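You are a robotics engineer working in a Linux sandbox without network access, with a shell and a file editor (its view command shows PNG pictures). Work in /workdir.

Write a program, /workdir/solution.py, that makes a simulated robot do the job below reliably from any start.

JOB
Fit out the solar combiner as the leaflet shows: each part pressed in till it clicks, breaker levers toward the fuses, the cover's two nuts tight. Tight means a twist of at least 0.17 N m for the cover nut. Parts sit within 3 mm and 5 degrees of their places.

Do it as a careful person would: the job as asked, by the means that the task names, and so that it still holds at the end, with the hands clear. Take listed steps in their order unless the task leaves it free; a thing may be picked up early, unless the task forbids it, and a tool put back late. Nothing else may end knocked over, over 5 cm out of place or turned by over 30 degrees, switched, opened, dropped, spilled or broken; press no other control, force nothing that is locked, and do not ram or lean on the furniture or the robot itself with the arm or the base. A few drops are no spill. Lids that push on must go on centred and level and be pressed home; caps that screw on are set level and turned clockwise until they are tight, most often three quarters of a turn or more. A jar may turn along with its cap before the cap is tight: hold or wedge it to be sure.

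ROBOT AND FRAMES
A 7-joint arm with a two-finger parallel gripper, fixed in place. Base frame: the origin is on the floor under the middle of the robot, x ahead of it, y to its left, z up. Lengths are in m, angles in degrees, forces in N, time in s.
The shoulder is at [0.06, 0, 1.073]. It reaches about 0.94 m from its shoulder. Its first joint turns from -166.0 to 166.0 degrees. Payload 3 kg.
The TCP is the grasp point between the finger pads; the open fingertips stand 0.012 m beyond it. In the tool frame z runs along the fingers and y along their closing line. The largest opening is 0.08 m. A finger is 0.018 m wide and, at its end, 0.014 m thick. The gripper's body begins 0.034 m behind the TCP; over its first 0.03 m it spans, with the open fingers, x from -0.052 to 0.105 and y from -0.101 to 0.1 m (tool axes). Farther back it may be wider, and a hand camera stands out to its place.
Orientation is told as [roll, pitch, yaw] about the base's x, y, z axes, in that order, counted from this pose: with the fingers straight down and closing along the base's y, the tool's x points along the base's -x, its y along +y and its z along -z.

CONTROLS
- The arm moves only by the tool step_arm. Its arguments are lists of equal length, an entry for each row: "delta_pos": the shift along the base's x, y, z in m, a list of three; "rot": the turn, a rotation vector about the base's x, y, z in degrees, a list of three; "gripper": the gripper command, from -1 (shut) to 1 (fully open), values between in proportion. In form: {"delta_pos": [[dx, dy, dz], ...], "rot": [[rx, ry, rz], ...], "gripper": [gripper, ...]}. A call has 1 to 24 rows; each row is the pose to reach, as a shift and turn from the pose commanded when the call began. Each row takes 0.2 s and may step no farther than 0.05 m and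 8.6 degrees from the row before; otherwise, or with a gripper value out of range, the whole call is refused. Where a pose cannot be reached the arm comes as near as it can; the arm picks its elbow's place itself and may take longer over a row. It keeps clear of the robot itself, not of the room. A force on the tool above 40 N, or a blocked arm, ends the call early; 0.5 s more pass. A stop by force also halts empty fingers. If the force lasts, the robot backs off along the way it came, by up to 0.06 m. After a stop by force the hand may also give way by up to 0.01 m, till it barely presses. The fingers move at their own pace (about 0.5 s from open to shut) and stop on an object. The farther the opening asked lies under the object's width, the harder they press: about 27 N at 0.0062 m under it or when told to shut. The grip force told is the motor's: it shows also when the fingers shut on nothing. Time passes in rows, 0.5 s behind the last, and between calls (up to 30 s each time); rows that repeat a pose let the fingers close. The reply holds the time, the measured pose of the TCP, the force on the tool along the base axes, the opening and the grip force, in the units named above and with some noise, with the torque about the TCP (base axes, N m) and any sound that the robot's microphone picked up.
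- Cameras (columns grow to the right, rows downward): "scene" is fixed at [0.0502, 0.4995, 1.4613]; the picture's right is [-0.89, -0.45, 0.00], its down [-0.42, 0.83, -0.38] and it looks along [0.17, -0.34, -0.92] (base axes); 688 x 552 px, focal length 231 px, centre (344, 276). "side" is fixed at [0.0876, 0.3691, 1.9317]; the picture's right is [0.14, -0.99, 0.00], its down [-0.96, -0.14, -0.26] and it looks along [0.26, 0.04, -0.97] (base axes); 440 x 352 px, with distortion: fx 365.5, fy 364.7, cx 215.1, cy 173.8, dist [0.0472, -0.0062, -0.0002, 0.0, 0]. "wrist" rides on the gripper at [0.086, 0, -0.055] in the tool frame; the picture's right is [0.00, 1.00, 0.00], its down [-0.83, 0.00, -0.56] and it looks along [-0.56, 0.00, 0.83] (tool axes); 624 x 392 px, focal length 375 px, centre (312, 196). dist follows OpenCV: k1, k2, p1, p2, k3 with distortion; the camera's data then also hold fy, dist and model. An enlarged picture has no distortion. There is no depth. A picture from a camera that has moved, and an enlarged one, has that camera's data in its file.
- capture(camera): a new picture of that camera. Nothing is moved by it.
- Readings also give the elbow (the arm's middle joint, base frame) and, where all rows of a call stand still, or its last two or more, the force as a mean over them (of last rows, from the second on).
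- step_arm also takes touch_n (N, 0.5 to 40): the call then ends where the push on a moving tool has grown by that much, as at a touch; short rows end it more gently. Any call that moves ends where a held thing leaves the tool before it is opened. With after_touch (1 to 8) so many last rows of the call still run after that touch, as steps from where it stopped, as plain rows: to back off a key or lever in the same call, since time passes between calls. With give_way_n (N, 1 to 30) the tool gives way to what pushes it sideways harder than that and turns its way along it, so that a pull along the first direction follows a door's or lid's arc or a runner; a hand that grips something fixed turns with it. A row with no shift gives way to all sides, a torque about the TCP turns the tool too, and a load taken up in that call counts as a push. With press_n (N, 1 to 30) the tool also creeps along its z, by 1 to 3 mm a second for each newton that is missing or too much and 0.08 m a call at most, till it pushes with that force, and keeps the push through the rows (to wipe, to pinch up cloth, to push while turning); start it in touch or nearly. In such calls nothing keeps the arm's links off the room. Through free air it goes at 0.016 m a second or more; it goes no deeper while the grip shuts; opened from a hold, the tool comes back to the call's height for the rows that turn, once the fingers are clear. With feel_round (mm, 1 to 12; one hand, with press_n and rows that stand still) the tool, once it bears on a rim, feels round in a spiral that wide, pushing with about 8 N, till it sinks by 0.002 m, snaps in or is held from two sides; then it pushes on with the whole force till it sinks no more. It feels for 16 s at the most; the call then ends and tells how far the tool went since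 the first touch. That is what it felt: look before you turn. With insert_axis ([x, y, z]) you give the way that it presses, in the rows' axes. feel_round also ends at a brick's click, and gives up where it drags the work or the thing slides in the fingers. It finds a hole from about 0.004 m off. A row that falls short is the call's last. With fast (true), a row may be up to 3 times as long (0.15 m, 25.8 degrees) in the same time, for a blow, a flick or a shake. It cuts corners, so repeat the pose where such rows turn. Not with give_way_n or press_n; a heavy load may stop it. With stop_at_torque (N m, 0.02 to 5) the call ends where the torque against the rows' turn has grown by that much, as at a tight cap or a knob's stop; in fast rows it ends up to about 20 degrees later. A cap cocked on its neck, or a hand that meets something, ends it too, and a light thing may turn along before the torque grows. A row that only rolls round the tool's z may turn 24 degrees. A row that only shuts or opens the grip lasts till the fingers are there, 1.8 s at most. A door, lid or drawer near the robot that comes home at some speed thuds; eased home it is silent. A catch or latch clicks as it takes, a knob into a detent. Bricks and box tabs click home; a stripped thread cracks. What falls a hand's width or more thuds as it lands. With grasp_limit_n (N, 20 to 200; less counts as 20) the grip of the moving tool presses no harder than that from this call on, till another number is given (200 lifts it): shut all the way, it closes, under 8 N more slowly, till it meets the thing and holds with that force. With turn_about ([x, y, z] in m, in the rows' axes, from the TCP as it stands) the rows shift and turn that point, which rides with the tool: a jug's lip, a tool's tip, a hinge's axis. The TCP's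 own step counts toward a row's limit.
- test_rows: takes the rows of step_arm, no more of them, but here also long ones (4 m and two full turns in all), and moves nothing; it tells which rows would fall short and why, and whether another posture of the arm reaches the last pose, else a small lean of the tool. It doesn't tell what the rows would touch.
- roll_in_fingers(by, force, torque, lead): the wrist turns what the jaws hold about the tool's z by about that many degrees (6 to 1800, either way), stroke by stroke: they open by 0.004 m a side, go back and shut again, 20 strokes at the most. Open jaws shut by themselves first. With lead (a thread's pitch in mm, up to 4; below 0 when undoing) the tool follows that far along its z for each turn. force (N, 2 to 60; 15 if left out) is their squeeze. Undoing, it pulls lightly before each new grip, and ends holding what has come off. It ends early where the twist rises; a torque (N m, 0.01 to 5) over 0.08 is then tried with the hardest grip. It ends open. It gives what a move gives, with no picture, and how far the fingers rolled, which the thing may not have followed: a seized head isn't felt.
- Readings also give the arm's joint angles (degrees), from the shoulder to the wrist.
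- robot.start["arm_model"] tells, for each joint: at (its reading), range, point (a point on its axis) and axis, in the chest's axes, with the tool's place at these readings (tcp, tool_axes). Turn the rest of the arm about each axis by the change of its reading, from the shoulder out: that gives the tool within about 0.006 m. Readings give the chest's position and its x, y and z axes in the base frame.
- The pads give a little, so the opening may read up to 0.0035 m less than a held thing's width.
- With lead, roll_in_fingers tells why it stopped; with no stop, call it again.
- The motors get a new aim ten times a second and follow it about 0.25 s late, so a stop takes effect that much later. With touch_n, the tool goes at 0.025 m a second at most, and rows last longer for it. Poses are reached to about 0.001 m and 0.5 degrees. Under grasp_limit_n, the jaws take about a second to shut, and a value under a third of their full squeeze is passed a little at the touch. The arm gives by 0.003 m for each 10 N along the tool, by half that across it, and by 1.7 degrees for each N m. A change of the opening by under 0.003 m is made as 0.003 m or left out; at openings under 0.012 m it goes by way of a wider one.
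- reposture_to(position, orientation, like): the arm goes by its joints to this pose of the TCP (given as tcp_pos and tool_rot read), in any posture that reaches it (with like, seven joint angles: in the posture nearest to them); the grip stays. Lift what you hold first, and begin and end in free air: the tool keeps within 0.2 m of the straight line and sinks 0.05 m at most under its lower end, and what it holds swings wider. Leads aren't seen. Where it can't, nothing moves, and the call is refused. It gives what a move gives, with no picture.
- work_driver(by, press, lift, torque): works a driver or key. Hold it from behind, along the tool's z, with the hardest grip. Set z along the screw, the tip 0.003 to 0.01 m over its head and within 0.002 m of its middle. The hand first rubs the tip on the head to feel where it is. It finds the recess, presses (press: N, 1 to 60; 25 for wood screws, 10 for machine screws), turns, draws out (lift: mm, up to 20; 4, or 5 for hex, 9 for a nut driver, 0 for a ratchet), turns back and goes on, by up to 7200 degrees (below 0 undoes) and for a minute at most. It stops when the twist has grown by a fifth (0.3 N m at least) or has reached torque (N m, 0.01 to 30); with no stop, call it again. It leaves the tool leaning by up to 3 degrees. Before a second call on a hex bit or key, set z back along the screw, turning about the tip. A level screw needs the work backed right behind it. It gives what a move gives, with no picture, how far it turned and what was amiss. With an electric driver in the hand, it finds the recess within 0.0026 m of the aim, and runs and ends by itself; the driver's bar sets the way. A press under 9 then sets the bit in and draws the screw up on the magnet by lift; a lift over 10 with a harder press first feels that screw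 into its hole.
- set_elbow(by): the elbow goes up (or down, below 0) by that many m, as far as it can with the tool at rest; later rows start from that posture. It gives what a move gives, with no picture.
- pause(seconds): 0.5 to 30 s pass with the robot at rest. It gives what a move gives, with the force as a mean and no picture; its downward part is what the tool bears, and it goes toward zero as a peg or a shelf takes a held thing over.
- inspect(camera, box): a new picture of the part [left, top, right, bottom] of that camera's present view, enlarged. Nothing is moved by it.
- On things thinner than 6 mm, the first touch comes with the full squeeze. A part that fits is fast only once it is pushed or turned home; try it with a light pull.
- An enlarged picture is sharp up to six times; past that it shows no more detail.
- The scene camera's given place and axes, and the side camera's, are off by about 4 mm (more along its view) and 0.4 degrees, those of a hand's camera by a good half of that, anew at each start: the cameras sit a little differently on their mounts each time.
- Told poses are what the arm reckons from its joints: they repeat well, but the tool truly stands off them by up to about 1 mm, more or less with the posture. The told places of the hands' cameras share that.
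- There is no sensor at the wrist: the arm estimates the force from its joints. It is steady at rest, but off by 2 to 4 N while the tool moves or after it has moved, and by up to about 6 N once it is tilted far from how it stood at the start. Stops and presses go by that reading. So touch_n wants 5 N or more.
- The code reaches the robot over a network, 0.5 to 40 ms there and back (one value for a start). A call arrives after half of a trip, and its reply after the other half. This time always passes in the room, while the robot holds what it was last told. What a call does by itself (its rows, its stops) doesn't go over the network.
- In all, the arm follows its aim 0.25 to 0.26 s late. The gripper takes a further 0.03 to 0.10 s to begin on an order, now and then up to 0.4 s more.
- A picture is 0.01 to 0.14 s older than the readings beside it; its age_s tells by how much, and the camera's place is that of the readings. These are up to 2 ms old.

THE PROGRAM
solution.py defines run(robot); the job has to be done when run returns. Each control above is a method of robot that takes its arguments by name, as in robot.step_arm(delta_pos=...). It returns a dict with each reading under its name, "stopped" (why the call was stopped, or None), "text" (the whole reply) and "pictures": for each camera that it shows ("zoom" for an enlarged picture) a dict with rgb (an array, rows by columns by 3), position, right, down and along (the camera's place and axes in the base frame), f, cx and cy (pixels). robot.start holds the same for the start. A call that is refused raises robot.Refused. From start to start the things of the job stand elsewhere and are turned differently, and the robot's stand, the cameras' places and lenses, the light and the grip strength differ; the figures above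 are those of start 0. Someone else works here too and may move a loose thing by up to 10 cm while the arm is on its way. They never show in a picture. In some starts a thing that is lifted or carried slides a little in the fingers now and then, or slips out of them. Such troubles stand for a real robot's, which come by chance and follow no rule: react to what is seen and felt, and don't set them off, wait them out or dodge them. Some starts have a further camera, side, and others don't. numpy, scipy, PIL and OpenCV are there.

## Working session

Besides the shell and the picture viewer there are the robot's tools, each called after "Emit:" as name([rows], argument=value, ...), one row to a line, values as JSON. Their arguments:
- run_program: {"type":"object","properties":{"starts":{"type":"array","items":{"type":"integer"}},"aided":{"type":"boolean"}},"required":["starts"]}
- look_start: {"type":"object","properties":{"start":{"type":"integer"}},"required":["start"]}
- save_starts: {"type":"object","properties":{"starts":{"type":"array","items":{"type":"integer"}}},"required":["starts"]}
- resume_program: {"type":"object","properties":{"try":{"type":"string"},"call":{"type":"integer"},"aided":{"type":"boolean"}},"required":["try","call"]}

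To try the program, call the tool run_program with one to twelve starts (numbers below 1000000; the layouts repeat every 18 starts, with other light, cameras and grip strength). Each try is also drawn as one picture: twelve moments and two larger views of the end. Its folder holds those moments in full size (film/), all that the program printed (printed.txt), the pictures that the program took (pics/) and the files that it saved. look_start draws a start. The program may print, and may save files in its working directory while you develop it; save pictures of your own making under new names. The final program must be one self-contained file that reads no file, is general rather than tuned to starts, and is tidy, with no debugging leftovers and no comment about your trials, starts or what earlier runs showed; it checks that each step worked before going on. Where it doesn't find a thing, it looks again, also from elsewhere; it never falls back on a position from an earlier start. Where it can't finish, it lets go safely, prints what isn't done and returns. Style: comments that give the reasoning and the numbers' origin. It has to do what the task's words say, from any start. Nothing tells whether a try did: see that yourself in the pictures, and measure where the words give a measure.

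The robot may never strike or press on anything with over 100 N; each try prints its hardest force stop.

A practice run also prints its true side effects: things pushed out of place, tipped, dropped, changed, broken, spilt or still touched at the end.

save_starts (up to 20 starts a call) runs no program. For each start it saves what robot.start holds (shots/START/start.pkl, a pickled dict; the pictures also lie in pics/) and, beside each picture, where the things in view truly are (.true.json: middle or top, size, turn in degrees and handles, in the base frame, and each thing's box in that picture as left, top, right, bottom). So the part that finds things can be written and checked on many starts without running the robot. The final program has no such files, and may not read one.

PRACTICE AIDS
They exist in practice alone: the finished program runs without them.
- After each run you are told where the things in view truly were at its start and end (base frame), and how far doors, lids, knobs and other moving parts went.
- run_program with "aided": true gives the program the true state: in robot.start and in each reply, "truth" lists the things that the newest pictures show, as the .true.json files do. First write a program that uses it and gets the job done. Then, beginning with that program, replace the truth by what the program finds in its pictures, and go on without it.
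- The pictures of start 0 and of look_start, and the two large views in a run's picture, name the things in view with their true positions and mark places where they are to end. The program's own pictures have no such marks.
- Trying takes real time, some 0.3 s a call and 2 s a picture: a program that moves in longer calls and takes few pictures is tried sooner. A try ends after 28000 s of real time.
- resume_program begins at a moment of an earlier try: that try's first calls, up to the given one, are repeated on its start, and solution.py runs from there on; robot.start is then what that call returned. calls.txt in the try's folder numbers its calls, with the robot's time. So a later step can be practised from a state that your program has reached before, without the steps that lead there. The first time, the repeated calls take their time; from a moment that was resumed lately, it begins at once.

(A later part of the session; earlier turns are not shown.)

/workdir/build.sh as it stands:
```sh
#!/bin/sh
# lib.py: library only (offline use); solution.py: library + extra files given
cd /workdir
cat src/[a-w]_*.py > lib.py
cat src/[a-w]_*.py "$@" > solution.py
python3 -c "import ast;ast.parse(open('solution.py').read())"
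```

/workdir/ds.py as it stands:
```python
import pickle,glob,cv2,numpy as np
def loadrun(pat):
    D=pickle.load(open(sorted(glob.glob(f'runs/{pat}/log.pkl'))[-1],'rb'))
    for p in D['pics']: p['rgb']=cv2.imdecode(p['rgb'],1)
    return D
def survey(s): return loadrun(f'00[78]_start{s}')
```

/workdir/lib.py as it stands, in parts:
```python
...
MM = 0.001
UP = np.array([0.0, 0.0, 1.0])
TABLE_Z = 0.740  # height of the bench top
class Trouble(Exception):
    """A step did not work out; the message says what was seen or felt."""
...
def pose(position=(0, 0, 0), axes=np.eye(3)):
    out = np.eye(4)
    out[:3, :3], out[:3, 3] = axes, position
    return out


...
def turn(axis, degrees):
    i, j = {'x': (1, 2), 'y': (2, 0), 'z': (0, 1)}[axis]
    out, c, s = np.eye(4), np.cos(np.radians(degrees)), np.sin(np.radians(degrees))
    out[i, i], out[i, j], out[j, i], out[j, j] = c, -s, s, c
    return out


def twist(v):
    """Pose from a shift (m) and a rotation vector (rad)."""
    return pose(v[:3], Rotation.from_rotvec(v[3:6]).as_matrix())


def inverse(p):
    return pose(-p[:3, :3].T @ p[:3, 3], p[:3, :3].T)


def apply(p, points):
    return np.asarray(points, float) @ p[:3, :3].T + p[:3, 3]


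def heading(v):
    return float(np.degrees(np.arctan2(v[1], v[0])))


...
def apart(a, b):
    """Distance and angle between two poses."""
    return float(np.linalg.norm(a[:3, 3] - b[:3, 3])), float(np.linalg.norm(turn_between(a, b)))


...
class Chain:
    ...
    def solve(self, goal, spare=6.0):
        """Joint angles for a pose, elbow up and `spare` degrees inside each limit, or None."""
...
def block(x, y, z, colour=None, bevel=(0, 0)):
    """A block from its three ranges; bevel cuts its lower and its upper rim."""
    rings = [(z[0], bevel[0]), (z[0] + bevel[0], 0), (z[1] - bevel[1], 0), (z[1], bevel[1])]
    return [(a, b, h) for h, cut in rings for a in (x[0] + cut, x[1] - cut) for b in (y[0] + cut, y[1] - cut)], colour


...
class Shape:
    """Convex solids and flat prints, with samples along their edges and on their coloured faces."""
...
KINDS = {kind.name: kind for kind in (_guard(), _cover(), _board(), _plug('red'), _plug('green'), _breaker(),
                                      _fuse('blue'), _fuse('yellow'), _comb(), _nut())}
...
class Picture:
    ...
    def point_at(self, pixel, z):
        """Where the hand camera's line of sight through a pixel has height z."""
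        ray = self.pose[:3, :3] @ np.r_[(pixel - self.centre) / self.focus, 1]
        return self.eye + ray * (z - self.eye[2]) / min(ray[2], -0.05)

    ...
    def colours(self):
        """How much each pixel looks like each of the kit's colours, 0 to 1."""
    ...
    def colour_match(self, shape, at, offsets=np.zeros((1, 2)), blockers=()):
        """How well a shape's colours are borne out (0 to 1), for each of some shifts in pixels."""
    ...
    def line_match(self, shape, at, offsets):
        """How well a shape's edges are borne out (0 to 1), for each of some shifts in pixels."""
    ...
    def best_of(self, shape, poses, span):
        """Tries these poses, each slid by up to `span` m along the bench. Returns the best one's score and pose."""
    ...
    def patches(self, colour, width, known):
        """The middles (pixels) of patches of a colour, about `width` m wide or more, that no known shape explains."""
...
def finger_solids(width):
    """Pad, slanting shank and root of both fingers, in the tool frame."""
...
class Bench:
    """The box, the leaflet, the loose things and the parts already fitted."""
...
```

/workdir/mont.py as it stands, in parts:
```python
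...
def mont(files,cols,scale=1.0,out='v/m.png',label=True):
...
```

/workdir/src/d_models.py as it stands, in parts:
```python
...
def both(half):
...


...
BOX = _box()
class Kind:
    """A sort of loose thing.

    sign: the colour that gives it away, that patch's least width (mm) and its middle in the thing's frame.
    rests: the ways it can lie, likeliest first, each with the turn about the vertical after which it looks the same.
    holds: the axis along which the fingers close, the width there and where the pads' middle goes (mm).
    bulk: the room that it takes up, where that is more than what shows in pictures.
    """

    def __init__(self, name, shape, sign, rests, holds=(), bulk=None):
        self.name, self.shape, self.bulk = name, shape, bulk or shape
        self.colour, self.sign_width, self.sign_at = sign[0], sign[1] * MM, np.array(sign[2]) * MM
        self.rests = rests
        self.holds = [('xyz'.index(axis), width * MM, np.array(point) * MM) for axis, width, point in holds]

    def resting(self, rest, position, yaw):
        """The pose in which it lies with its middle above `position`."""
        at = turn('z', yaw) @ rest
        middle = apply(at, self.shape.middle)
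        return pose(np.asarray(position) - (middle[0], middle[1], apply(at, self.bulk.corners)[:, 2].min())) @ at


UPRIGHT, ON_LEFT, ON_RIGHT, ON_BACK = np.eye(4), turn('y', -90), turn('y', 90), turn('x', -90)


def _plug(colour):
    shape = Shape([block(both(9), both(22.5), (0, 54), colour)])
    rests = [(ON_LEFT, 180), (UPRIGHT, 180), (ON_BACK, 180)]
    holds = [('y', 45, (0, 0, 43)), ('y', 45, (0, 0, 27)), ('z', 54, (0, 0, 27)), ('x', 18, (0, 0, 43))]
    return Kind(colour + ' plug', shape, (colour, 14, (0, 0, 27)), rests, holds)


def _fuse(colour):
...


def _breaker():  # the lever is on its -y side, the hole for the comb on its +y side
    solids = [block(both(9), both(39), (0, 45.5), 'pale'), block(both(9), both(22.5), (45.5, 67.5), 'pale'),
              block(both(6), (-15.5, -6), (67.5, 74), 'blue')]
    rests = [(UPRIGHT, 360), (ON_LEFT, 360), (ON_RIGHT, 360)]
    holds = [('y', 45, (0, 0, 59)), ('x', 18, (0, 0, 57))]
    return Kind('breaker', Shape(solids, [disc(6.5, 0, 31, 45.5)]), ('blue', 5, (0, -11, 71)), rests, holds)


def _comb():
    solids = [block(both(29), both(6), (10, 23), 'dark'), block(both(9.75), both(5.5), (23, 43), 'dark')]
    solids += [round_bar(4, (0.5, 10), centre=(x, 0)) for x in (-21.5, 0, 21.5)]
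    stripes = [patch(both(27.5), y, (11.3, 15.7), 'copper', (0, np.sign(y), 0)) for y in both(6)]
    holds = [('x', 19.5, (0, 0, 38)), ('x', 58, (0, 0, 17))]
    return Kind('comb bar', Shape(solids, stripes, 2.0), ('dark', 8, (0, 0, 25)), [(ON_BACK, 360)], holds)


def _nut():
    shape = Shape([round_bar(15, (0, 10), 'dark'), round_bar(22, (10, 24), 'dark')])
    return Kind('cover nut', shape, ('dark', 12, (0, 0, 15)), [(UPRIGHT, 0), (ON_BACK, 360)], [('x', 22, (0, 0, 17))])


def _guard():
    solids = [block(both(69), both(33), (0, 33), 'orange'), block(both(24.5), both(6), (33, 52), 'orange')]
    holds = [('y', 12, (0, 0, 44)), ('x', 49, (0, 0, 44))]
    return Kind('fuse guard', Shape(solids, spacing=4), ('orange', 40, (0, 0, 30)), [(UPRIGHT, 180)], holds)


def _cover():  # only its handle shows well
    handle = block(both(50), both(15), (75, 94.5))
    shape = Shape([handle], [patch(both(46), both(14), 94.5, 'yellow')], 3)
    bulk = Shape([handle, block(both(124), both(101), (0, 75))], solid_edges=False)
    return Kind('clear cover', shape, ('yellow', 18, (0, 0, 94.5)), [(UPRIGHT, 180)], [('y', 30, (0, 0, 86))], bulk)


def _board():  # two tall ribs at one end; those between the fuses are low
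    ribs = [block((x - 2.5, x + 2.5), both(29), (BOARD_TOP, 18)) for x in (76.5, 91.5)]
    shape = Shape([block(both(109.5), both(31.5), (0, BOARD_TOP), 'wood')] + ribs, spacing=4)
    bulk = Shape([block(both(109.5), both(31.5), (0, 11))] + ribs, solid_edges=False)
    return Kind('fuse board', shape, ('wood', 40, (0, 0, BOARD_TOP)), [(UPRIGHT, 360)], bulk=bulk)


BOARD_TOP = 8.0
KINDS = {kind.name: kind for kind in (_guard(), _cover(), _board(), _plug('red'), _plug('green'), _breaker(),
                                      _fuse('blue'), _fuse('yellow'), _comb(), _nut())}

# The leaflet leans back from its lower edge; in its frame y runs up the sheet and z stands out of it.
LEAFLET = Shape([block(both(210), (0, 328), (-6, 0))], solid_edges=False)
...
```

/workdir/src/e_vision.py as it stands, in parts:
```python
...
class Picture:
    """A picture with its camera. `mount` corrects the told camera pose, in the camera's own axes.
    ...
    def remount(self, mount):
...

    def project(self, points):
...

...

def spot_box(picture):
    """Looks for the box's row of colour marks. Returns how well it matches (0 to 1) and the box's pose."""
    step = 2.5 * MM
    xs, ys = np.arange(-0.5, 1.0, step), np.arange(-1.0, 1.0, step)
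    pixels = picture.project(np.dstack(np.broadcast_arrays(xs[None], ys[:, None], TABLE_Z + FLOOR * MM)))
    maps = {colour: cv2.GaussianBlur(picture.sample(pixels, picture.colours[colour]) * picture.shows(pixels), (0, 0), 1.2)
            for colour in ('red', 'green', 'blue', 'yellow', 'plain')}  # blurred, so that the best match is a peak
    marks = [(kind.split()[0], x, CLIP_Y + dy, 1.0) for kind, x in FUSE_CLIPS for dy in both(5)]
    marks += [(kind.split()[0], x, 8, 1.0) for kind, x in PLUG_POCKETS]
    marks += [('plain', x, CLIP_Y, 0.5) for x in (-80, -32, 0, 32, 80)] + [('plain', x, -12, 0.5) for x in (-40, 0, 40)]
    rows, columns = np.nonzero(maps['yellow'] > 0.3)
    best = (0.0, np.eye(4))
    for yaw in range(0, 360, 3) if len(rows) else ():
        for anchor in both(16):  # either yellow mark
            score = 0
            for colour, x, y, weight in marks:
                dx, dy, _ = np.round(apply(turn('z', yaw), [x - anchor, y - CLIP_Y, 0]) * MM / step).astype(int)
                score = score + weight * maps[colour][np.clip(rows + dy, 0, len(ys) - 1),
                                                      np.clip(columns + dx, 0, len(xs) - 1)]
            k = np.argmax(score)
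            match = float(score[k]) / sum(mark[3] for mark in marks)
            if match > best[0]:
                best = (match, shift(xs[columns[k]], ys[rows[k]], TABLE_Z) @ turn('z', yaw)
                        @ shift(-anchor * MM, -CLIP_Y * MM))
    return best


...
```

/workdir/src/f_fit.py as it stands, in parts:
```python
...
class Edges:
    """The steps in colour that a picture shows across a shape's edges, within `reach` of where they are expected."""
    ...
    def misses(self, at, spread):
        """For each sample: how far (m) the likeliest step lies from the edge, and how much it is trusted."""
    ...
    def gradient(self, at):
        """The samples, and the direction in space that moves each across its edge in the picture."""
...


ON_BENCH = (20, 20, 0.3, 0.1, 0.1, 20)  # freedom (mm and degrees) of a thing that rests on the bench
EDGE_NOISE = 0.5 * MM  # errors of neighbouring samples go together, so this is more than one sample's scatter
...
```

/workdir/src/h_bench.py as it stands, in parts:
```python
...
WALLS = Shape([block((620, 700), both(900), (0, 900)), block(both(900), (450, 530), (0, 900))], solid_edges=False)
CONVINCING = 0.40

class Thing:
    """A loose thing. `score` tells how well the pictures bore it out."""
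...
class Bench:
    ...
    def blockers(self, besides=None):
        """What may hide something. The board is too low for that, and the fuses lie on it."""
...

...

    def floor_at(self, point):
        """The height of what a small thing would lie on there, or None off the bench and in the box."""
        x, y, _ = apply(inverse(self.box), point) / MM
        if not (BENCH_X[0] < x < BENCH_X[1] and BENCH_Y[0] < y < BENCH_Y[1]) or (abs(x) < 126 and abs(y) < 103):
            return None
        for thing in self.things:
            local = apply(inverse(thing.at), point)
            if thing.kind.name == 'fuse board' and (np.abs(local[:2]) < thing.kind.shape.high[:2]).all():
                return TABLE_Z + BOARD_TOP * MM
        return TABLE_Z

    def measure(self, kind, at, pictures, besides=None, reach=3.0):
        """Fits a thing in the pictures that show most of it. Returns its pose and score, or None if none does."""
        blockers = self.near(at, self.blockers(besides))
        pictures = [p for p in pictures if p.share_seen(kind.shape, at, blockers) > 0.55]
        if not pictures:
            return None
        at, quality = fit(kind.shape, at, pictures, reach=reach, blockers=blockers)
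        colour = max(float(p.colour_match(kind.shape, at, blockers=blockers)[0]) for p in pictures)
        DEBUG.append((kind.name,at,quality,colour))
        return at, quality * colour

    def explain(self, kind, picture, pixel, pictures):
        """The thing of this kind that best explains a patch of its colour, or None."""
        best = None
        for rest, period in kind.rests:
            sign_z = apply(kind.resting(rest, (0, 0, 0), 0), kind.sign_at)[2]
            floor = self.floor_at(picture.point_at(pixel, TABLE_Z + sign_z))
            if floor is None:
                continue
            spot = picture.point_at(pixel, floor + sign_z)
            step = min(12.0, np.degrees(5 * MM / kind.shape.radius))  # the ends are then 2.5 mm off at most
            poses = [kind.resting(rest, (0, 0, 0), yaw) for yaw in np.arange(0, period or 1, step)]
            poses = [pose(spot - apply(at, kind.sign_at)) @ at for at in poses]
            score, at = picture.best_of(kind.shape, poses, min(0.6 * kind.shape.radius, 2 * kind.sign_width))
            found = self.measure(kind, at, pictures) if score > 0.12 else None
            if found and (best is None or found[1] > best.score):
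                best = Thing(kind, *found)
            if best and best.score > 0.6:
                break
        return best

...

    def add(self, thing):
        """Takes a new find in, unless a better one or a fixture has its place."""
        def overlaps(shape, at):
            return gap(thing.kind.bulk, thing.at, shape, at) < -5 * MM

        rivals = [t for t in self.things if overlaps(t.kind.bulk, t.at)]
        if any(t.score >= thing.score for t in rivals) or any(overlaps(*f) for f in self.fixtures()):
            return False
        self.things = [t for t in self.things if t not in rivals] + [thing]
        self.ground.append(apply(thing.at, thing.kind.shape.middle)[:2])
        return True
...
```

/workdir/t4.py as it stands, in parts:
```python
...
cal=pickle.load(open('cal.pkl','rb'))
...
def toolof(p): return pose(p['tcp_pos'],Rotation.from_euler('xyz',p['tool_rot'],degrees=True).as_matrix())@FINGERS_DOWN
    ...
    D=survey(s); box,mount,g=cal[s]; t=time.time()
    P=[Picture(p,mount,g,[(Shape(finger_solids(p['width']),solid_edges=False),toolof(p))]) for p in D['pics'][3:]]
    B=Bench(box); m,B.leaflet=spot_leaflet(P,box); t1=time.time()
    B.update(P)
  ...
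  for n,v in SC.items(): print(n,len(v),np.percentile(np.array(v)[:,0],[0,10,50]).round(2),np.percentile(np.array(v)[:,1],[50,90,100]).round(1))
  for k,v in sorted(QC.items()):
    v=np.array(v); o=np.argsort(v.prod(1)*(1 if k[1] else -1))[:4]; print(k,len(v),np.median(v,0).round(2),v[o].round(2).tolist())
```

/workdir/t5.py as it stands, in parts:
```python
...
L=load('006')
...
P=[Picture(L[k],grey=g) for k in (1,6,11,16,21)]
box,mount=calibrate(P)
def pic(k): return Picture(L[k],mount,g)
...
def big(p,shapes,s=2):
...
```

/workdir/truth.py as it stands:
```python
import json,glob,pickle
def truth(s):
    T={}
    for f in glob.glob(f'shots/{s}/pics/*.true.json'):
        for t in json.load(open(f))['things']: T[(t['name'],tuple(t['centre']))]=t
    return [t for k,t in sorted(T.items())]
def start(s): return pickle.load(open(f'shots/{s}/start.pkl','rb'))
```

View /workdir/v/m.png

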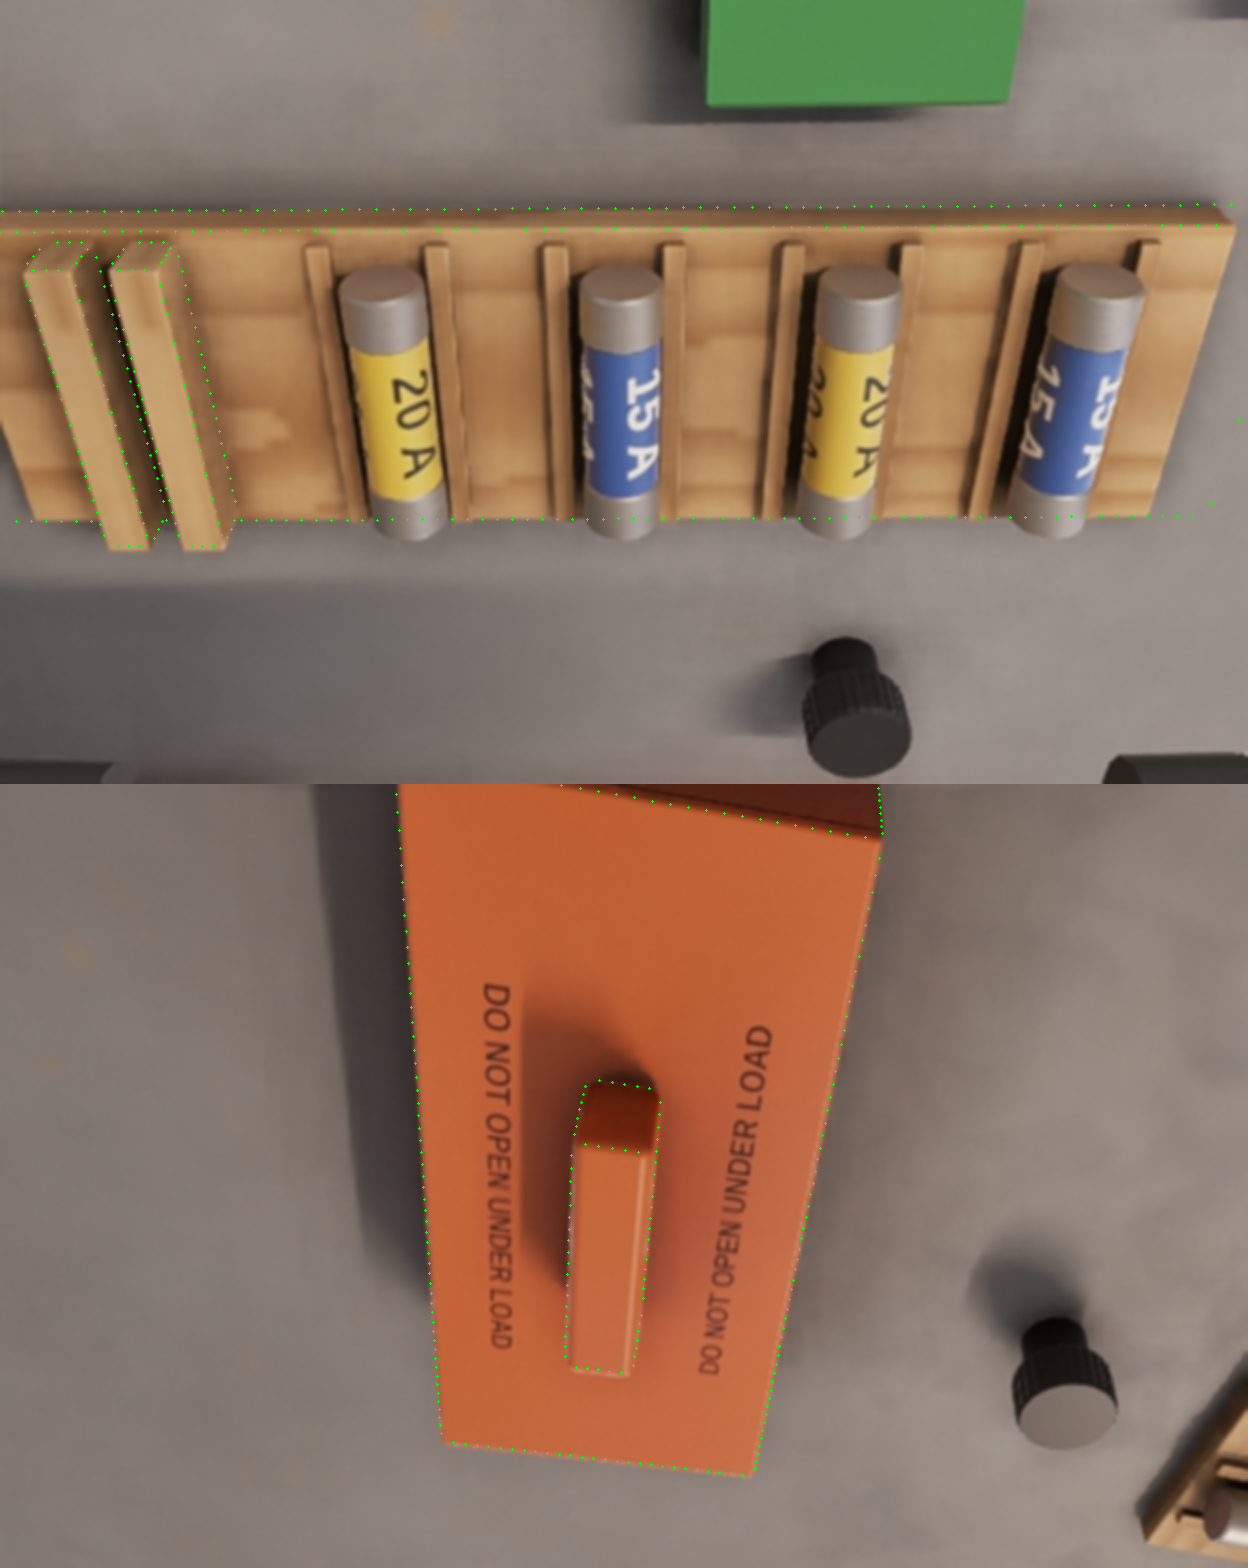

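```bash
cd /workdir && python3 - <<'EOF'
s=open('src/f_fit.py').read()
a=s.index("ON_BENCH = ")
s=s[:a]+'''ON_BENCH = (20, 20, 0.7, 1.0, 1.0, 20)  # freedom (mm and degrees) of a thing that rests on the bench
EDGE_NOISE = 0.4 * MM
INDEPENDENT = 40  # the errors of neighbouring samples go together, so a fit's samples count as this many at most


def fit(shape, at, pictures, freedom=ON_BENCH, reach=3.0, axes=np.eye(3), blockers=()):
    """Moves a shape onto its edges in the pictures, from up to `reach` mm off.

    freedom: how far it may plausibly be shifted along (mm) and turned about (degrees) each of `axes`.
    Returns the pose and the share of its visible edges that the pictures bear out.
    """
    frame = pose(apply(at, shape.middle), axes)
    start, moved = inverse(frame) @ at, np.zeros(6)
    stiffness = np.diag(1 / np.r_[np.array(freedom[:3]) * MM, np.radians(freedom[3:])] ** 2)
    spread = reach * MM * 0.7
    while True:
        found = [e for e in (Edges(p, shape, at, 2 * spread, blockers) for p in pictures) if len(e)]
        count = sum(map(len, found))
        if count < 12:
            return at, 0.0
        for _ in range(4):
            normal, right = stiffness.copy(), -stiffness @ moved
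            for edges in found:
                miss, trust = edges.misses(at, spread)
                points, across = edges.gradient(at)
                rows = np.c_[across @ axes, np.cross(points - apply(at, shape.middle), across) @ axes]
                weighted = rows.T * trust * min(1, INDEPENDENT / count) / max(EDGE_NOISE, spread / 2) ** 2
                normal, right = normal + weighted @ rows, right + weighted @ miss
            moved = moved + np.linalg.solve(normal, right)
            at = frame @ twist(moved) @ start
        if spread < 0.5 * MM:
            return at, float(np.concatenate([e.misses(at, 0.5 * MM)[1] for e in found]).mean())
        spread *= 0.55


def calibrate(box, pictures):
    """Finds the box's pose and the hand camera's mounting error from views of the box from several places.

    Each view may be a little off by itself too, as the arm's reckoning is.
    Returns the box's pose and the mount's correction.
    """
    views = []
    for picture in pictures:
        match, at = spot_box(picture)
        if match > BOX_MATCH and apart(at, box)[0] < 0.03:
            at, quality = fit(BOX, at, [picture], (10, 10, 4, 0.4, 0.4, 5))
            edges = Edges(picture, BOX, at, MM)
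            miss, trust = edges.misses(at, 0.4 * MM)
            if quality > 0.6:
                views.append((edges, edges.pixels + (miss * edges.scale)[:, None] * edges.normal,
                              np.sqrt(trust) / EDGE_NOISE / edges.scale))
    if len(views) < 2:
        raise Trouble('the box does not show clearly in the hand camera')
    # Box: free on the bench. Mount and views: as far off as the robot's description allows.
    sigma = np.r_[0.05, 0.05, 0.5 * MM, 1e-4, 1e-4, 0.2, [2.5 * MM] * 3, [0.004] * 3,
                  ([0.3 * MM] * 3 + [0.0007] * 3) * len(views)]

    def residuals(v):
        out = [v / sigma]
        for k, (edges, target, weight) in enumerate(views):
            edges.picture.remount(twist(v[6:12]) @ twist(v[12 + 6 * k:]))
            pixels = edges.picture.project(apply(box @ twist(v[:6]), edges.own))
            out.append(((pixels - target) * edges.normal).sum(1) * weight)
        return np.concatenate(out)

    v = np.zeros(len(sigma))
    for _ in range(4):
        now = residuals(v)
        jacobian = np.array([(residuals(v + d) - now) / 1e-6 for d in 1e-6 * np.eye(len(v))]).T
        v -= np.linalg.lstsq(jacobian, now, rcond=None)[0]
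    for picture in pictures:
        picture.remount(twist(v[6:12]))
    return box @ twist(v[:6]), twist(v[6:12])
'''
open('src/f_fit.py','w').write(s)
s=open('src/e_vision.py').read()
s=s.replace("def spot_box(picture):","BOX_MATCH = 0.75  # the box's marks match by 0.9 and more, other things by 0.6 at most\n\n\ndef spot_box(picture):")
open('src/e_vision.py','w').write(s)
s=open('src/d_models.py').read()
s=s.replace("ribs = [block((x - 2.5, x + 2.5), both(29), (BOARD_TOP, 18)) for x in (76.5, 91.5)]","ribs = [block((x - 4, x + 4), both(29), (BOARD_TOP, 20)) for x in (75, 89)]").replace("both(109.5), both(31.5)","both(107.5), both(31.5)")
s=s.replace("""_plug('green'), _breaker(),
                                      _fuse('blue'), _fuse('yellow'), _comb(), _nut())}""","""_plug('green'),
                                      _fuse('blue'), _fuse('yellow'), _breaker(), _nut(), _comb())}""")
s=s.replace("""        return pose(np.asarray(position) - (middle[0], middle[1], apply(at, self.bulk.corners)[:, 2].min())) @ at
""","""        return pose(np.asarray(position) - (middle[0], middle[1], apply(at, self.bulk.corners)[:, 2].min())) @ at

    def levelled(self, at, floor):
        \"\"\"The pose next to `at` in which one of its axes is vertical and it stands on the floor.\"\"\"
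        axis = at[:3, np.abs(at[2, :3]).argmax()]
        rest = twist(np.r_[0, 0, 0, np.cross(axis * np.sign(axis[2]), UP)]) @ pose(axes=at[:3, :3])
        return self.resting(rest, (*apply(at, self.shape.middle)[:2], floor), 0)
""")
open('src/d_models.py','w').write(s)
s=open('src/h_bench.py').read()
s=s.replace("""        at, quality = fit(kind.shape, at, pictures, reach=reach, blockers=blockers)""","""        floor = self.floor_at(apply(at, kind.shape.middle), kind) or TABLE_Z
        at, quality = fit(kind.shape, kind.levelled(at, floor), pictures, reach=reach, blockers=blockers)""")
s=s.replace("return at, quality * colour","return at, quality * min(1.0, colour / 0.75)  # print and glare take up some of every colour")
s=s.replace("def floor_at(self, point):","def floor_at(self, point, kind):").replace("what a small thing would lie on there","what a thing would lie on there").replace("if thing.kind.name == 'fuse board' and (np.abs","if thing.kind.name == 'fuse board' and kind.shape.radius < 0.05 and (np.abs").replace("TABLE_Z + sign_z))\n","TABLE_Z + sign_z), kind)\n")
open('src/h_bench.py','w').write(s)
s=open('t4.py').read()
s=s.replace("""    P=[Picture(p,mount,g,[(Shape(finger_solids(p['width']),solid_edges=False),toolof(p))]) for p in D['pics'][3:]]
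""","""    P=[Picture(p,mount,g,[(Shape(finger_solids(p['width']),solid_edges=False),toolof(p))]) for p in D['pics']]
    box,mount=calibrate(box,P); P=P[3:]; print(round(heading(box[:,0]),2),end=' ')
""")
open('t4.py','w').write(s)
s=open('t5.py').read()
s=s.replace("calibrate(P)","calibrate(spot_box(P[0])[1],P+[Picture(L[k],grey=g) for k in (0,5,10,15,20)])")
open('t5.py','w').write(s)
EOF
./build.sh; python3 t4.py | cut -c1-170
```

```text
-44.97 0 2.1 7.6s leaf 0.69 []
-44.87 1 2.1 7.7s leaf 0.66 ['MISS green plug [-181.  172.]', 'EXTRA green plug 0.41 [-166.  158.]']
-44.89 2 2.2 7.5s leaf 0.72 ['MISS fuse board [-299. -122.]', 'MISS yellow fuse [-345. -123.]']
-45.06 3 2.2 7.0s leaf 0.69 []
-89.96 4 2.1 6.9s leaf 0.72 ['MISS breaker [ 399. -128.]', 'EXTRA fuse board 0.49 [-254. -120.]', 'EXTRA blue fuse 0.48 [ 397. -145.]']
-90.0 5 2.3 7.4s leaf 0.72 ['MISS fuse board [-289.  -69.]', 'EXTRA cover nut 0.48 [ 200. -223.]']
-89.63 6 2.2 11.7s leaf 0.66 ['MISS blue fuse [-360. -110.]', 'MISS yellow fuse [-240. -108.]', 'EXTRA breaker 0.41 [-359. -114.]', 'EXTRA cover nut 0.43 [-258. -221.]']
-44.93 7 2.2 7.7s leaf 0.69 ['MISS fuse board [-243. -141.]']
-44.97 8 2.2 7.7s leaf 0.78 ['MISS breaker [ 384. -148.]', 'EXTRA blue fuse 0.41 [ 391. -163.]']
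-89.94 9 2.4 8.1s leaf 0.72 ['MISS fuse board [-320.  -82.]']
-44.95 10 2.2 8.4s leaf 0.75 []
-89.83 11 2.1 7.4s leaf 0.75 ['MISS comb bar [-173.  140.]', 'MISS fuse board [-292.  -54.]', 'EXTRA cover nut 0.41 [ 317. -154.]', 'EXTRA cover nut 0.40 [-159.  138.]', 
-44.64 12 2.3 11.6s leaf 0.69 ['MISS comb bar [ -27. -206.]', 'EXTRA fuse board 0.48 [-291.  -96.]']
-45.1 13 2.4 9.3s leaf 0.50 ['MISS breaker [413. -42.]', 'MISS comb bar [-429.   30.]', 'EXTRA blue fuse 0.42 [424. -56.]', 'EXTRA cover nut 0.48 [-423.    8.]', 'EXTRA c
-44.96 14 2.2 7.4s leaf 0.72 ['MISS fuse board [-291. -107.]']
-45.07 15 2.2 8.3s leaf 0.69 []
-134.84 16 2.1 6.3s leaf 0.66 ['MISS yellow fuse [-361.  -90.]', 'EXTRA cover nut 0.42 [-216. -222.]']
-44.75 17 1.9 7.6s leaf 0.74 ['EXTRA fuse board 0.45 [-282.  -16.]']
blue fuse 35 [0.45 0.54 0.64] [1.  2.1 5.1]
breaker 51 [0.43 0.48 0.6 ] [0.8 1.5 2. ]
clear cover 18 [0.56 0.62 0.73] [1.2 1.9 2.2]
comb bar 15 [0.47 0.58 0.61] [0.8 1.7 1.9]
cover nut 36 [0.48 0.58 0.69] [1.  2.1 2.8]
fuse guard 18 [0.49 0.64 0.73] [1.  2.1 2.8]
green plug 17 [0.56 0.6  0.68] [1.1 2.4 6.2]
red plug 36 [0.51 0.58 0.7 ] [1.1 2.  2.2]
yellow fuse 33 [0.41 0.45 0.53] [1.6 4.4 5.2]
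fuse board 3 [0.48 0.49 0.5 ] [5.6 6.2 6.3]
('blue fuse', False) 103 [0.27 0.71] [[0.48, 0.75], [0.54, 0.64], [0.58, 0.57], [0.43, 0.73]]
('blue fuse', True) 38 [0.68 0.69] [[0.37, 0.6], [0.4, 0.61], [0.45, 0.65], [0.5, 0.67]]
('breaker', False) 47 [0.21 0.71] [[0.4, 0.79], [0.47, 0.65], [0.32, 0.77], [0.29, 0.84]]
('breaker', True) 54 [0.6  0.94] [[0.16, 0.71], [0.15, 0.76], [0.19, 0.79], [0.43, 0.91]]
('clear cover', False) 2 [0.22 0.12] [[0.21, 0.15], [0.22, 0.09]]
('clear cover', True) 18 [0.73 1.  ] [[0.56, 1.0], [0.62, 1.0], [0.62, 1.0], [0.63, 1.0]]
('comb bar', False) 408 [0.28 0.48] [[0.35, 0.74], [0.28, 0.88], [0.34, 0.72], [0.33, 0.72]]
('comb bar', True) 15 [0.61 0.85] [[0.47, 0.82], [0.62, 0.78], [0.62, 0.79], [0.6, 0.83]]
('cover nut', False) 741 [0.23 0.84] [[0.57, 0.98], [0.51, 1.0], [0.48, 1.0], [0.47, 1.0]]
('cover nut', True) 39 [0.69 0.99] [[0.26, 0.91], [0.28, 0.98], [0.3, 0.98], [0.48, 0.97]]
('fuse board', False) 22 [0.49 0.99] [[0.56, 0.95], [0.52, 1.0], [0.51, 1.0], [0.51, 1.0]]
('fuse board', True) 2 [0.56 0.85] [[0.6, 0.75], [0.52, 0.95]]
('fuse guard', False) 1 [0.21 0.9 ] [[0.21, 0.9]]
('fuse guard', True) 18 [0.73 0.99] [[0.49, 0.97], [0.6, 0.98], [0.66, 0.99], [0.67, 1.0]]
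('green plug', False) 9 [0.39 0.92] [[0.63, 0.99], [0.48, 1.0], [0.45, 0.99], [0.41, 1.0]]
('green plug', True) 16 [0.69 1.  ] [[0.56, 1.0], [0.58, 0.96], [0.61, 1.0], [0.63, 1.0]]
('red plug', False) 12 [0.27 0.87] [[0.42, 0.72], [0.42, 0.67], [0.29, 0.94], [0.29, 0.88]]
('red plug', True) 36 [0.7 1. ] [[0.51, 0.97], [0.52, 1.0], [0.54, 0.99], [0.59, 0.93]]
('yellow fuse', False) 15 [0.43 0.52] [[0.55, 0.8], [0.53, 0.81], [0.5, 0.83], [0.47, 0.78]]
('yellow fuse', True) 32 [0.53 0.85] [[0.58, 0.34], [0.37, 0.78], [0.4, 0.79], [0.41, 0.84]]
```

```bash
cd /workdir && cat > t7.py <<'EOF'
from t4 import *
from t5 import big
from mont import mont
ims=[]
for s in (2,5,6,16):
    D=survey(s); box,mount,g=cal[s]
    P=[Picture(p,mount,g) for p in D['pics']]; box,mount=calibrate(box,P); p=P[5]
    T=truth(s); t=[t for t in T if t['name']=='fuse board'][0]; print(t)
    sh=[(KINDS['fuse board'].shape,pose((*t['centre'][:2],TABLE_Z))@turn('z',t['yaw']))]
    sh+=[(KINDS['blue fuse'].shape,pose(f['centre'])@turn('z',f['yaw'])) for f in T if 'string' in f['name']][:2]
    x,y=p.project(np.array(t['centre'])).astype(int)*5
    ims.append(big(p,sh,5)[max(0,y-190):y+190,x-560:x+560])
mont(ims,1)
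EOF
python3 t7.py
```

```text
{'name': 'fuse board', 'centre': [0.13, 0.559, 0.749], 'size': [0.22, 0.064, 0.019], 'yaw': -43.0, 'tilt': 0, 'foot_top_z': [0.74, 0.759], 'box': [337, 331, 390, 436]}
{'name': 'fuse board', 'centre': [0.491, 0.294, 0.749], 'size': [0.22, 0.064, 0.019], 'yaw': -99.0, 'tilt': 0, 'foot_top_z': [0.74, 0.759], 'box': [298, 255, 376, 303]}Traceback (most recent call last):
  File "/workdir/t7.py", line 8, in <module>
    T=truth(s); t=[t for t in T if t['name']=='fuse board'][0]; print(t)
                  ~~~~~~~~~~~~~~~~~~~~~~~~~~~~~~~~~~~~~~~~~^^^
IndexError: list index out of range
```

```bash
cd /workdir && sed -i 's/(2,5,6,16)/(2,5,9,14)/; s/; print(t)//' t7.py && python3 t7.py && python3 -c "
import cv2; im=cv2.imread('v/m.png'); cv2.imwrite('v/m.png',cv2.resize(im,None,fx=.75,fy=.75,interpolation=cv2.INTER_AREA))"
```

```text
(no output)
```

View /workdir/v/m.png

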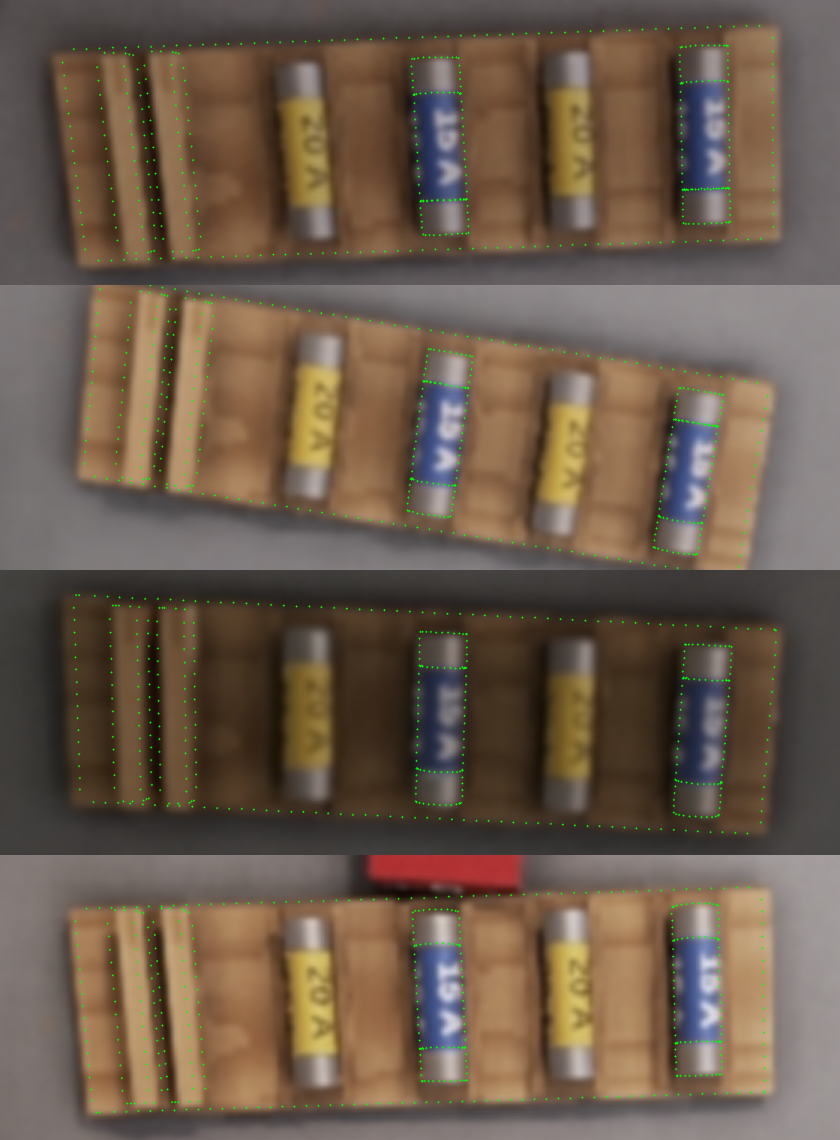

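```bash
cd /workdir && python3 - <<'EOF'
s=open('src/d_models.py').read()
s=s.replace("(BOARD_TOP, 20)) for x in (75, 89)]","(BOARD_TOP, 19)) for x in (76, 90)]").replace("both(107.5), both(31.5)","both(110), both(32)").replace("('wood', 40,","('wood', 90,")
s=s.replace('''    sign: the colour that gives it away, that patch's least width (mm) and its middle in the thing's frame.''','''    sign: the colour that gives it away, and the middle of that patch in the thing's frame (mm).''')
s=s.replace("self.colour, self.sign_width, self.sign_at = sign[0], sign[1] * MM, np.array(sign[2]) * MM","self.colour, self.sign_at = sign[0], np.array(sign[1]) * MM")
import re
s=re.sub(r"\((colour|'\w+'), \d+, (\(0, [^)]*\))\)",r"(\1, \2)",s)
s=s.replace("# The leaflet leans","# The colours that give things away, with the width (mm) of their patches.\nSIGNS = {'orange': 40, 'wood': 90, 'red': 14, 'green': 14, 'yellow': 9, 'blue': 6, 'dark': 11}\n\n# The leaflet leans")
open('src/d_models.py','w').write(s)
s=open('src/h_bench.py').read()
a=s.index("    def explain("); b=s.index("    def add(")
s=s[:a]+'''    def explain(self, colour, picture, pixel, pictures):
        """The thing that best explains a patch of colour, or None. Each kind's usual way of lying is tried first."""
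        ways = [(k, kind, *rest) for kind in self.wanted if kind.colour == colour for k, rest in enumerate(kind.rests)]
        best = None
        for _, kind, rest, period in sorted(ways, key=lambda way: way[0]):
            sign_z = apply(kind.resting(rest, (0, 0, 0), 0), kind.sign_at)[2]
            floor = self.floor_at(picture.point_at(pixel, TABLE_Z + sign_z), kind)
            if floor is None:
                continue
            spot = picture.point_at(pixel, floor + sign_z)
            step = min(12.0, np.degrees(5 * MM / kind.shape.radius))  # the ends are then 2.5 mm off at most
            poses = [kind.resting(rest, (0, 0, 0), yaw) for yaw in np.arange(0, period or 1, step)]
            poses = [pose(spot - apply(at, kind.sign_at)) @ at for at in poses]
            score, at = picture.best_of(kind.shape, poses, min(1.5 * SIGNS[colour], 25) * MM)
            found = self.measure(kind, at, pictures) if score > 0.15 else None
            if found and (best is None or found[1] > best.score):
                best = Thing(kind, *found)
            if best and best.score > SURE:
                break
        return best

    def update(self, pictures):
        """Checks the known things against whole pictures, then looks for what else they show."""
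        for thing in list(self.things):
            found = self.measure(thing.kind, thing.at, pictures, thing)
            if found and found[1] < LIKELY:
                self.things.remove(thing)
            elif found:
                thing.at, thing.score = found
        for colour, picture in itertools.product(SIGNS, pictures):
            tried, fresh = [], any(kind.colour == colour for kind in self.wanted)
            while fresh:  # a find may leave the rest of its patch to a neighbour of the same colour
                known = self.blockers() + [(t.kind.shape, t.at) for t in self.things if t.kind.colour == colour]
                fresh = False
                for pixel in picture.patches(colour, SIGNS[colour] * MM, known):
                    if len(tried) < 20 and all(np.abs(pixel - other).max() > 4 for other in tried):
                        tried.append(pixel)
                        thing = self.explain(colour, picture, pixel, pictures)
                        if thing and thing.score > LIKELY and self.add(thing):
                            fresh = True
                            break

'''+s[b:]
s=s.replace("CONVINCING = 0.40","LIKELY, SURE = 0.40, 0.62  # true things mostly score 0.5 to 0.8, shadows and wrong kinds less")
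open('src/h_bench.py','w').write(s)
s=open('t4.py').read()
s=s.replace("  for k,v in sorted(QC.items()):","  for k,v in sorted(QC.items()) if 0 else ():")
open('t4.py','w').write(s)
EOF
./build.sh; grep -n "Kind(" src/d_models.py | cut -c1-120 | head -3; python3 t4.py | cut -c1-170
```

```text
78:    return Kind(colour + ' plug', shape, (colour, (0, 0, 27)), rests, holds)
84:    return Kind(colour + ' fuse', Shape(solids), (colour, (0, 0, 0)), [(UPRIGHT, 180)], [('x', 14.3, (0, 0, 3))])
92:    return Kind('breaker', Shape(solids, [disc(6.5, 0, 31, 45.5)]), ('blue', (0, -11, 71)), rests, holds)Traceback (most recent call last):
  File "/workdir/t4.py", line 1, in <module>
    import sys,time,lib
  File "/workdir/lib.py", line 401, in <module>
    KINDS = {kind.name: kind for kind in (_guard(), _cover(), _board(), _plug('red'), _plug('green'),
                                          ~~~~~~^^
  File "/workdir/lib.py", line 383, in _guard
    return Kind('fuse guard', Shape(solids, spacing=4), ('orange', (0, 0, 30)), [(UPRIGHT, 180)], holds)
  File "/workdir/lib.py", line 328, in __init__
    self.holds = [('xyz'.index(axis), width * MM, np.array(point) * MM) for axis, width, point in holds]
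                                                                            ^^^^^^^^^^^^^^^^^^
ValueError: not enough values to unpack (expected 3, got 2)
```

```bash
cd /workdir && python3 - <<'EOF'
s=open('src/d_models.py').read()
for a,b in [("[('y', (0, 0, 43)), ('y', (0, 0, 27)), ('z', (0, 0, 27)), ('x', (0, 0, 43))]","[('y', 45, (0, 0, 43)), ('y', 45, (0, 0, 27)), ('z', 54, (0, 0, 27)), ('x', 18, (0, 0, 43))]"),
("[('y', (0, 0, 59)), ('x', (0, 0, 57))]","[('y', 45, (0, 0, 59)), ('x', 18, (0, 0, 57))]"),
("('x', (0, 0, 17))]\n","('x', 58, (0, 0, 17))]\n"),("[('x', (0, 0, 17))])","[('x', 22, (0, 0, 17))])"),
("[('y', (0, 0, 44)), ('x', (0, 0, 44))]","[('y', 12, (0, 0, 44)), ('x', 49, (0, 0, 44))]"),("[('y', (0, 0, 86))]","[('y', 30, (0, 0, 86))]")]:
    assert a in s,a
    s=s.replace(a,b)
open('src/d_models.py','w').write(s)
EOF
./build.sh; python3 t4.py | cut -c1-170
```

```text
-44.97 0 2.3 8.2s leaf 0.69 ['MISS blue fuse [-275. -135.]', 'MISS clear cover [319.  91.]', 'EXTRA clear cover 0.49 [305.  89.]']
-44.87 1 2.3 6.9s leaf 0.66 ['MISS green plug [-181.  172.]', 'EXTRA green plug 0.42 [-166.  158.]']
-44.89 2 2.3 7.8s leaf 0.72 ['MISS blue fuse [-385. -125.]', 'MISS fuse board [-299. -122.]', 'MISS fuse guard [-324.   35.]', 'EXTRA fuse guard 0.44 [-332.   25.]']
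-45.06 3 2.3 6.6s leaf 0.69 ['MISS blue fuse [-410. -123.]', 'MISS fuse board [-326. -103.]']
-89.96 4 2.2 7.2s leaf 0.72 ['MISS blue fuse [-353. -120.]']
-90.0 5 2.3 6.4s leaf 0.72 ['MISS clear cover [372. 141.]', 'MISS fuse board [-289.  -69.]', 'EXTRA clear cover 0.55 [384. 136.]', 'EXTRA cover nut 0.50 [ 200. -223.]', '
-89.63 6 2.2 7.6s leaf 0.66 ['MISS blue fuse [-360. -110.]', 'MISS clear cover [332.  64.]', 'MISS yellow fuse [-240. -108.]', 'EXTRA clear cover 0.52 [343.  61.]', 'EXTR
-44.93 7 2.2 7.3s leaf 0.69 ['MISS fuse board [-243. -141.]']
-44.97 8 2.3 6.6s leaf 0.78 ['EXTRA cover nut 0.40 [-210. -221.]']
-89.94 9 2.2 7.2s leaf 0.72 ['MISS clear cover [297.  62.]', 'MISS fuse board [-320.  -82.]', 'EXTRA clear cover 0.49 [308.  59.]']
-44.95 10 2.1 8.0s leaf 0.75 ['MISS blue fuse [-273. -102.]']
-89.83 11 2.2 6.3s leaf 0.75 ['MISS clear cover [318.  66.]', 'MISS fuse board [-292.  -54.]', 'EXTRA fuse board 0.42 [-359.  -60.]', 'EXTRA clear cover 0.53 [328.  60.]'
-44.64 12 2.2 7.0s leaf 0.69 ['MISS comb bar [ -27. -206.]']
-45.1 13 2.2 8.0s leaf 0.50 ['MISS fuse board [-319.  -83.]', 'MISS fuse guard [-189.  149.]', 'EXTRA fuse guard 0.40 [-190.  128.]']
-44.96 14 2.1 6.3s leaf 0.72 ['MISS fuse board [-291. -107.]']
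-45.07 15 2.2 6.7s leaf 0.69 ['MISS fuse board [-341.  -54.]']
-134.84 16 2.3 8.0s leaf 0.66 ['MISS blue fuse [-321.  -92.]', 'MISS blue fuse [-400.  -88.]', 'MISS yellow fuse [-361.  -90.]', 'EXTRA cover nut 0.47 [-216. -222.]']
-44.75 17 2.1 8.4s leaf 0.74 ['MISS blue fuse [-365.   29.]', 'MISS clear cover [370.  55.]', 'EXTRA clear cover 0.51 [382.  54.]']
blue fuse 27 [0.41 0.45 0.64] [1.6 5.2 7.6]
breaker 54 [0.43 0.49 0.61] [0.8 1.5 2. ]
comb bar 17 [0.48 0.58 0.61] [0.8 1.7 1.9]
cover nut 36 [0.48 0.58 0.69] [1.  2.1 2.9]
fuse guard 16 [0.49 0.52 0.72] [1.1 4.7 7.4]
green plug 17 [0.56 0.6  0.68] [1.1 2.4 6.2]
red plug 36 [0.51 0.58 0.7 ] [1.  2.  2.2]
yellow fuse 34 [0.43 0.45 0.57] [1.5 3.7 5.9]
clear cover 12 [0.42 0.49 0.62] [2.6 7.  8.3]
```

```bash
cd /workdir && cat > t8.py <<'EOF'
from t4 import *
from mont import mont
ims=[]
for s in (2,3,5,9,11,14,15):
    D=survey(s); box,mount,g=cal[s]
    P=[Picture(p,mount,g) for p in D['pics']]; box,mount=calibrate(box,P); p=P[5]
    T=truth(s); t=[t for t in T if t['name']=='fuse board'][0]; K=KINDS['fuse board']
    at=pose((*t['centre'][:2],TABLE_Z))@turn('z',t['yaw']); B=Bench(box)
    px=p.patches('wood',.09,[]); c=p.project(apply(at,K.sign_at))
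    poses=[at@turn('z',a) for a in np.arange(0,360,2.5)]
    sc,a2=p.best_of(K.shape,poses,.06)
    print(s,(px-c).round().tolist(),p.line_match(K.shape,at,np.zeros((1,2))).round(2),p.colour_match(K.shape,at).round(2),round(sc,2),np.round(apart(a2,at),3),[round(fit(K.shape,at,q)[1],2) for q in ([p],P[3:])])
    x,y=c.astype(int); ims.append(np.vstack([(np.dstack([m]*3).clip(0,1)*255).astype(np.uint8)[max(0,y-45):y+45,x-120:x+120] for m in (p.colours['wood'],np.linalg.norm(p.lines,axis=2),p.colours['yellow'],p.colours['blue'])]))
mont(ims[:5],5)
EOF
python3 t8.py
```

```text
2 [[-47.0, 2.0]] [0.66] [0.75] 0.59 [0.012 0.   ] [0.58, 0.54]
3 [[-42.0, 10.0]] [0.65] [0.75] 0.58 [0.01 0.  ] [0.6, 0.56]
5 [[-44.0, -7.0]] [0.65] [0.75] 0.58 [0.012 0.   ] [0.6, 0.56]
9 [[-48.0, -3.0]] [0.64] [0.75] 0.56 [0.012 0.   ] [0.52, 0.51]
11 [[-43.0, 0.0]] [0.63] [0.76] 0.58 [0.012 0.   ] [0.58, 0.59]
14 [[-33.0, 0.0]] [0.67] [0.76] 0.59 [0.012 0.   ] [0.61, 0.63]
15 [[-43.0, -12.0]] [0.64] [0.74] 0.58 [0.012 0.   ] [0.62, 0.55]
```

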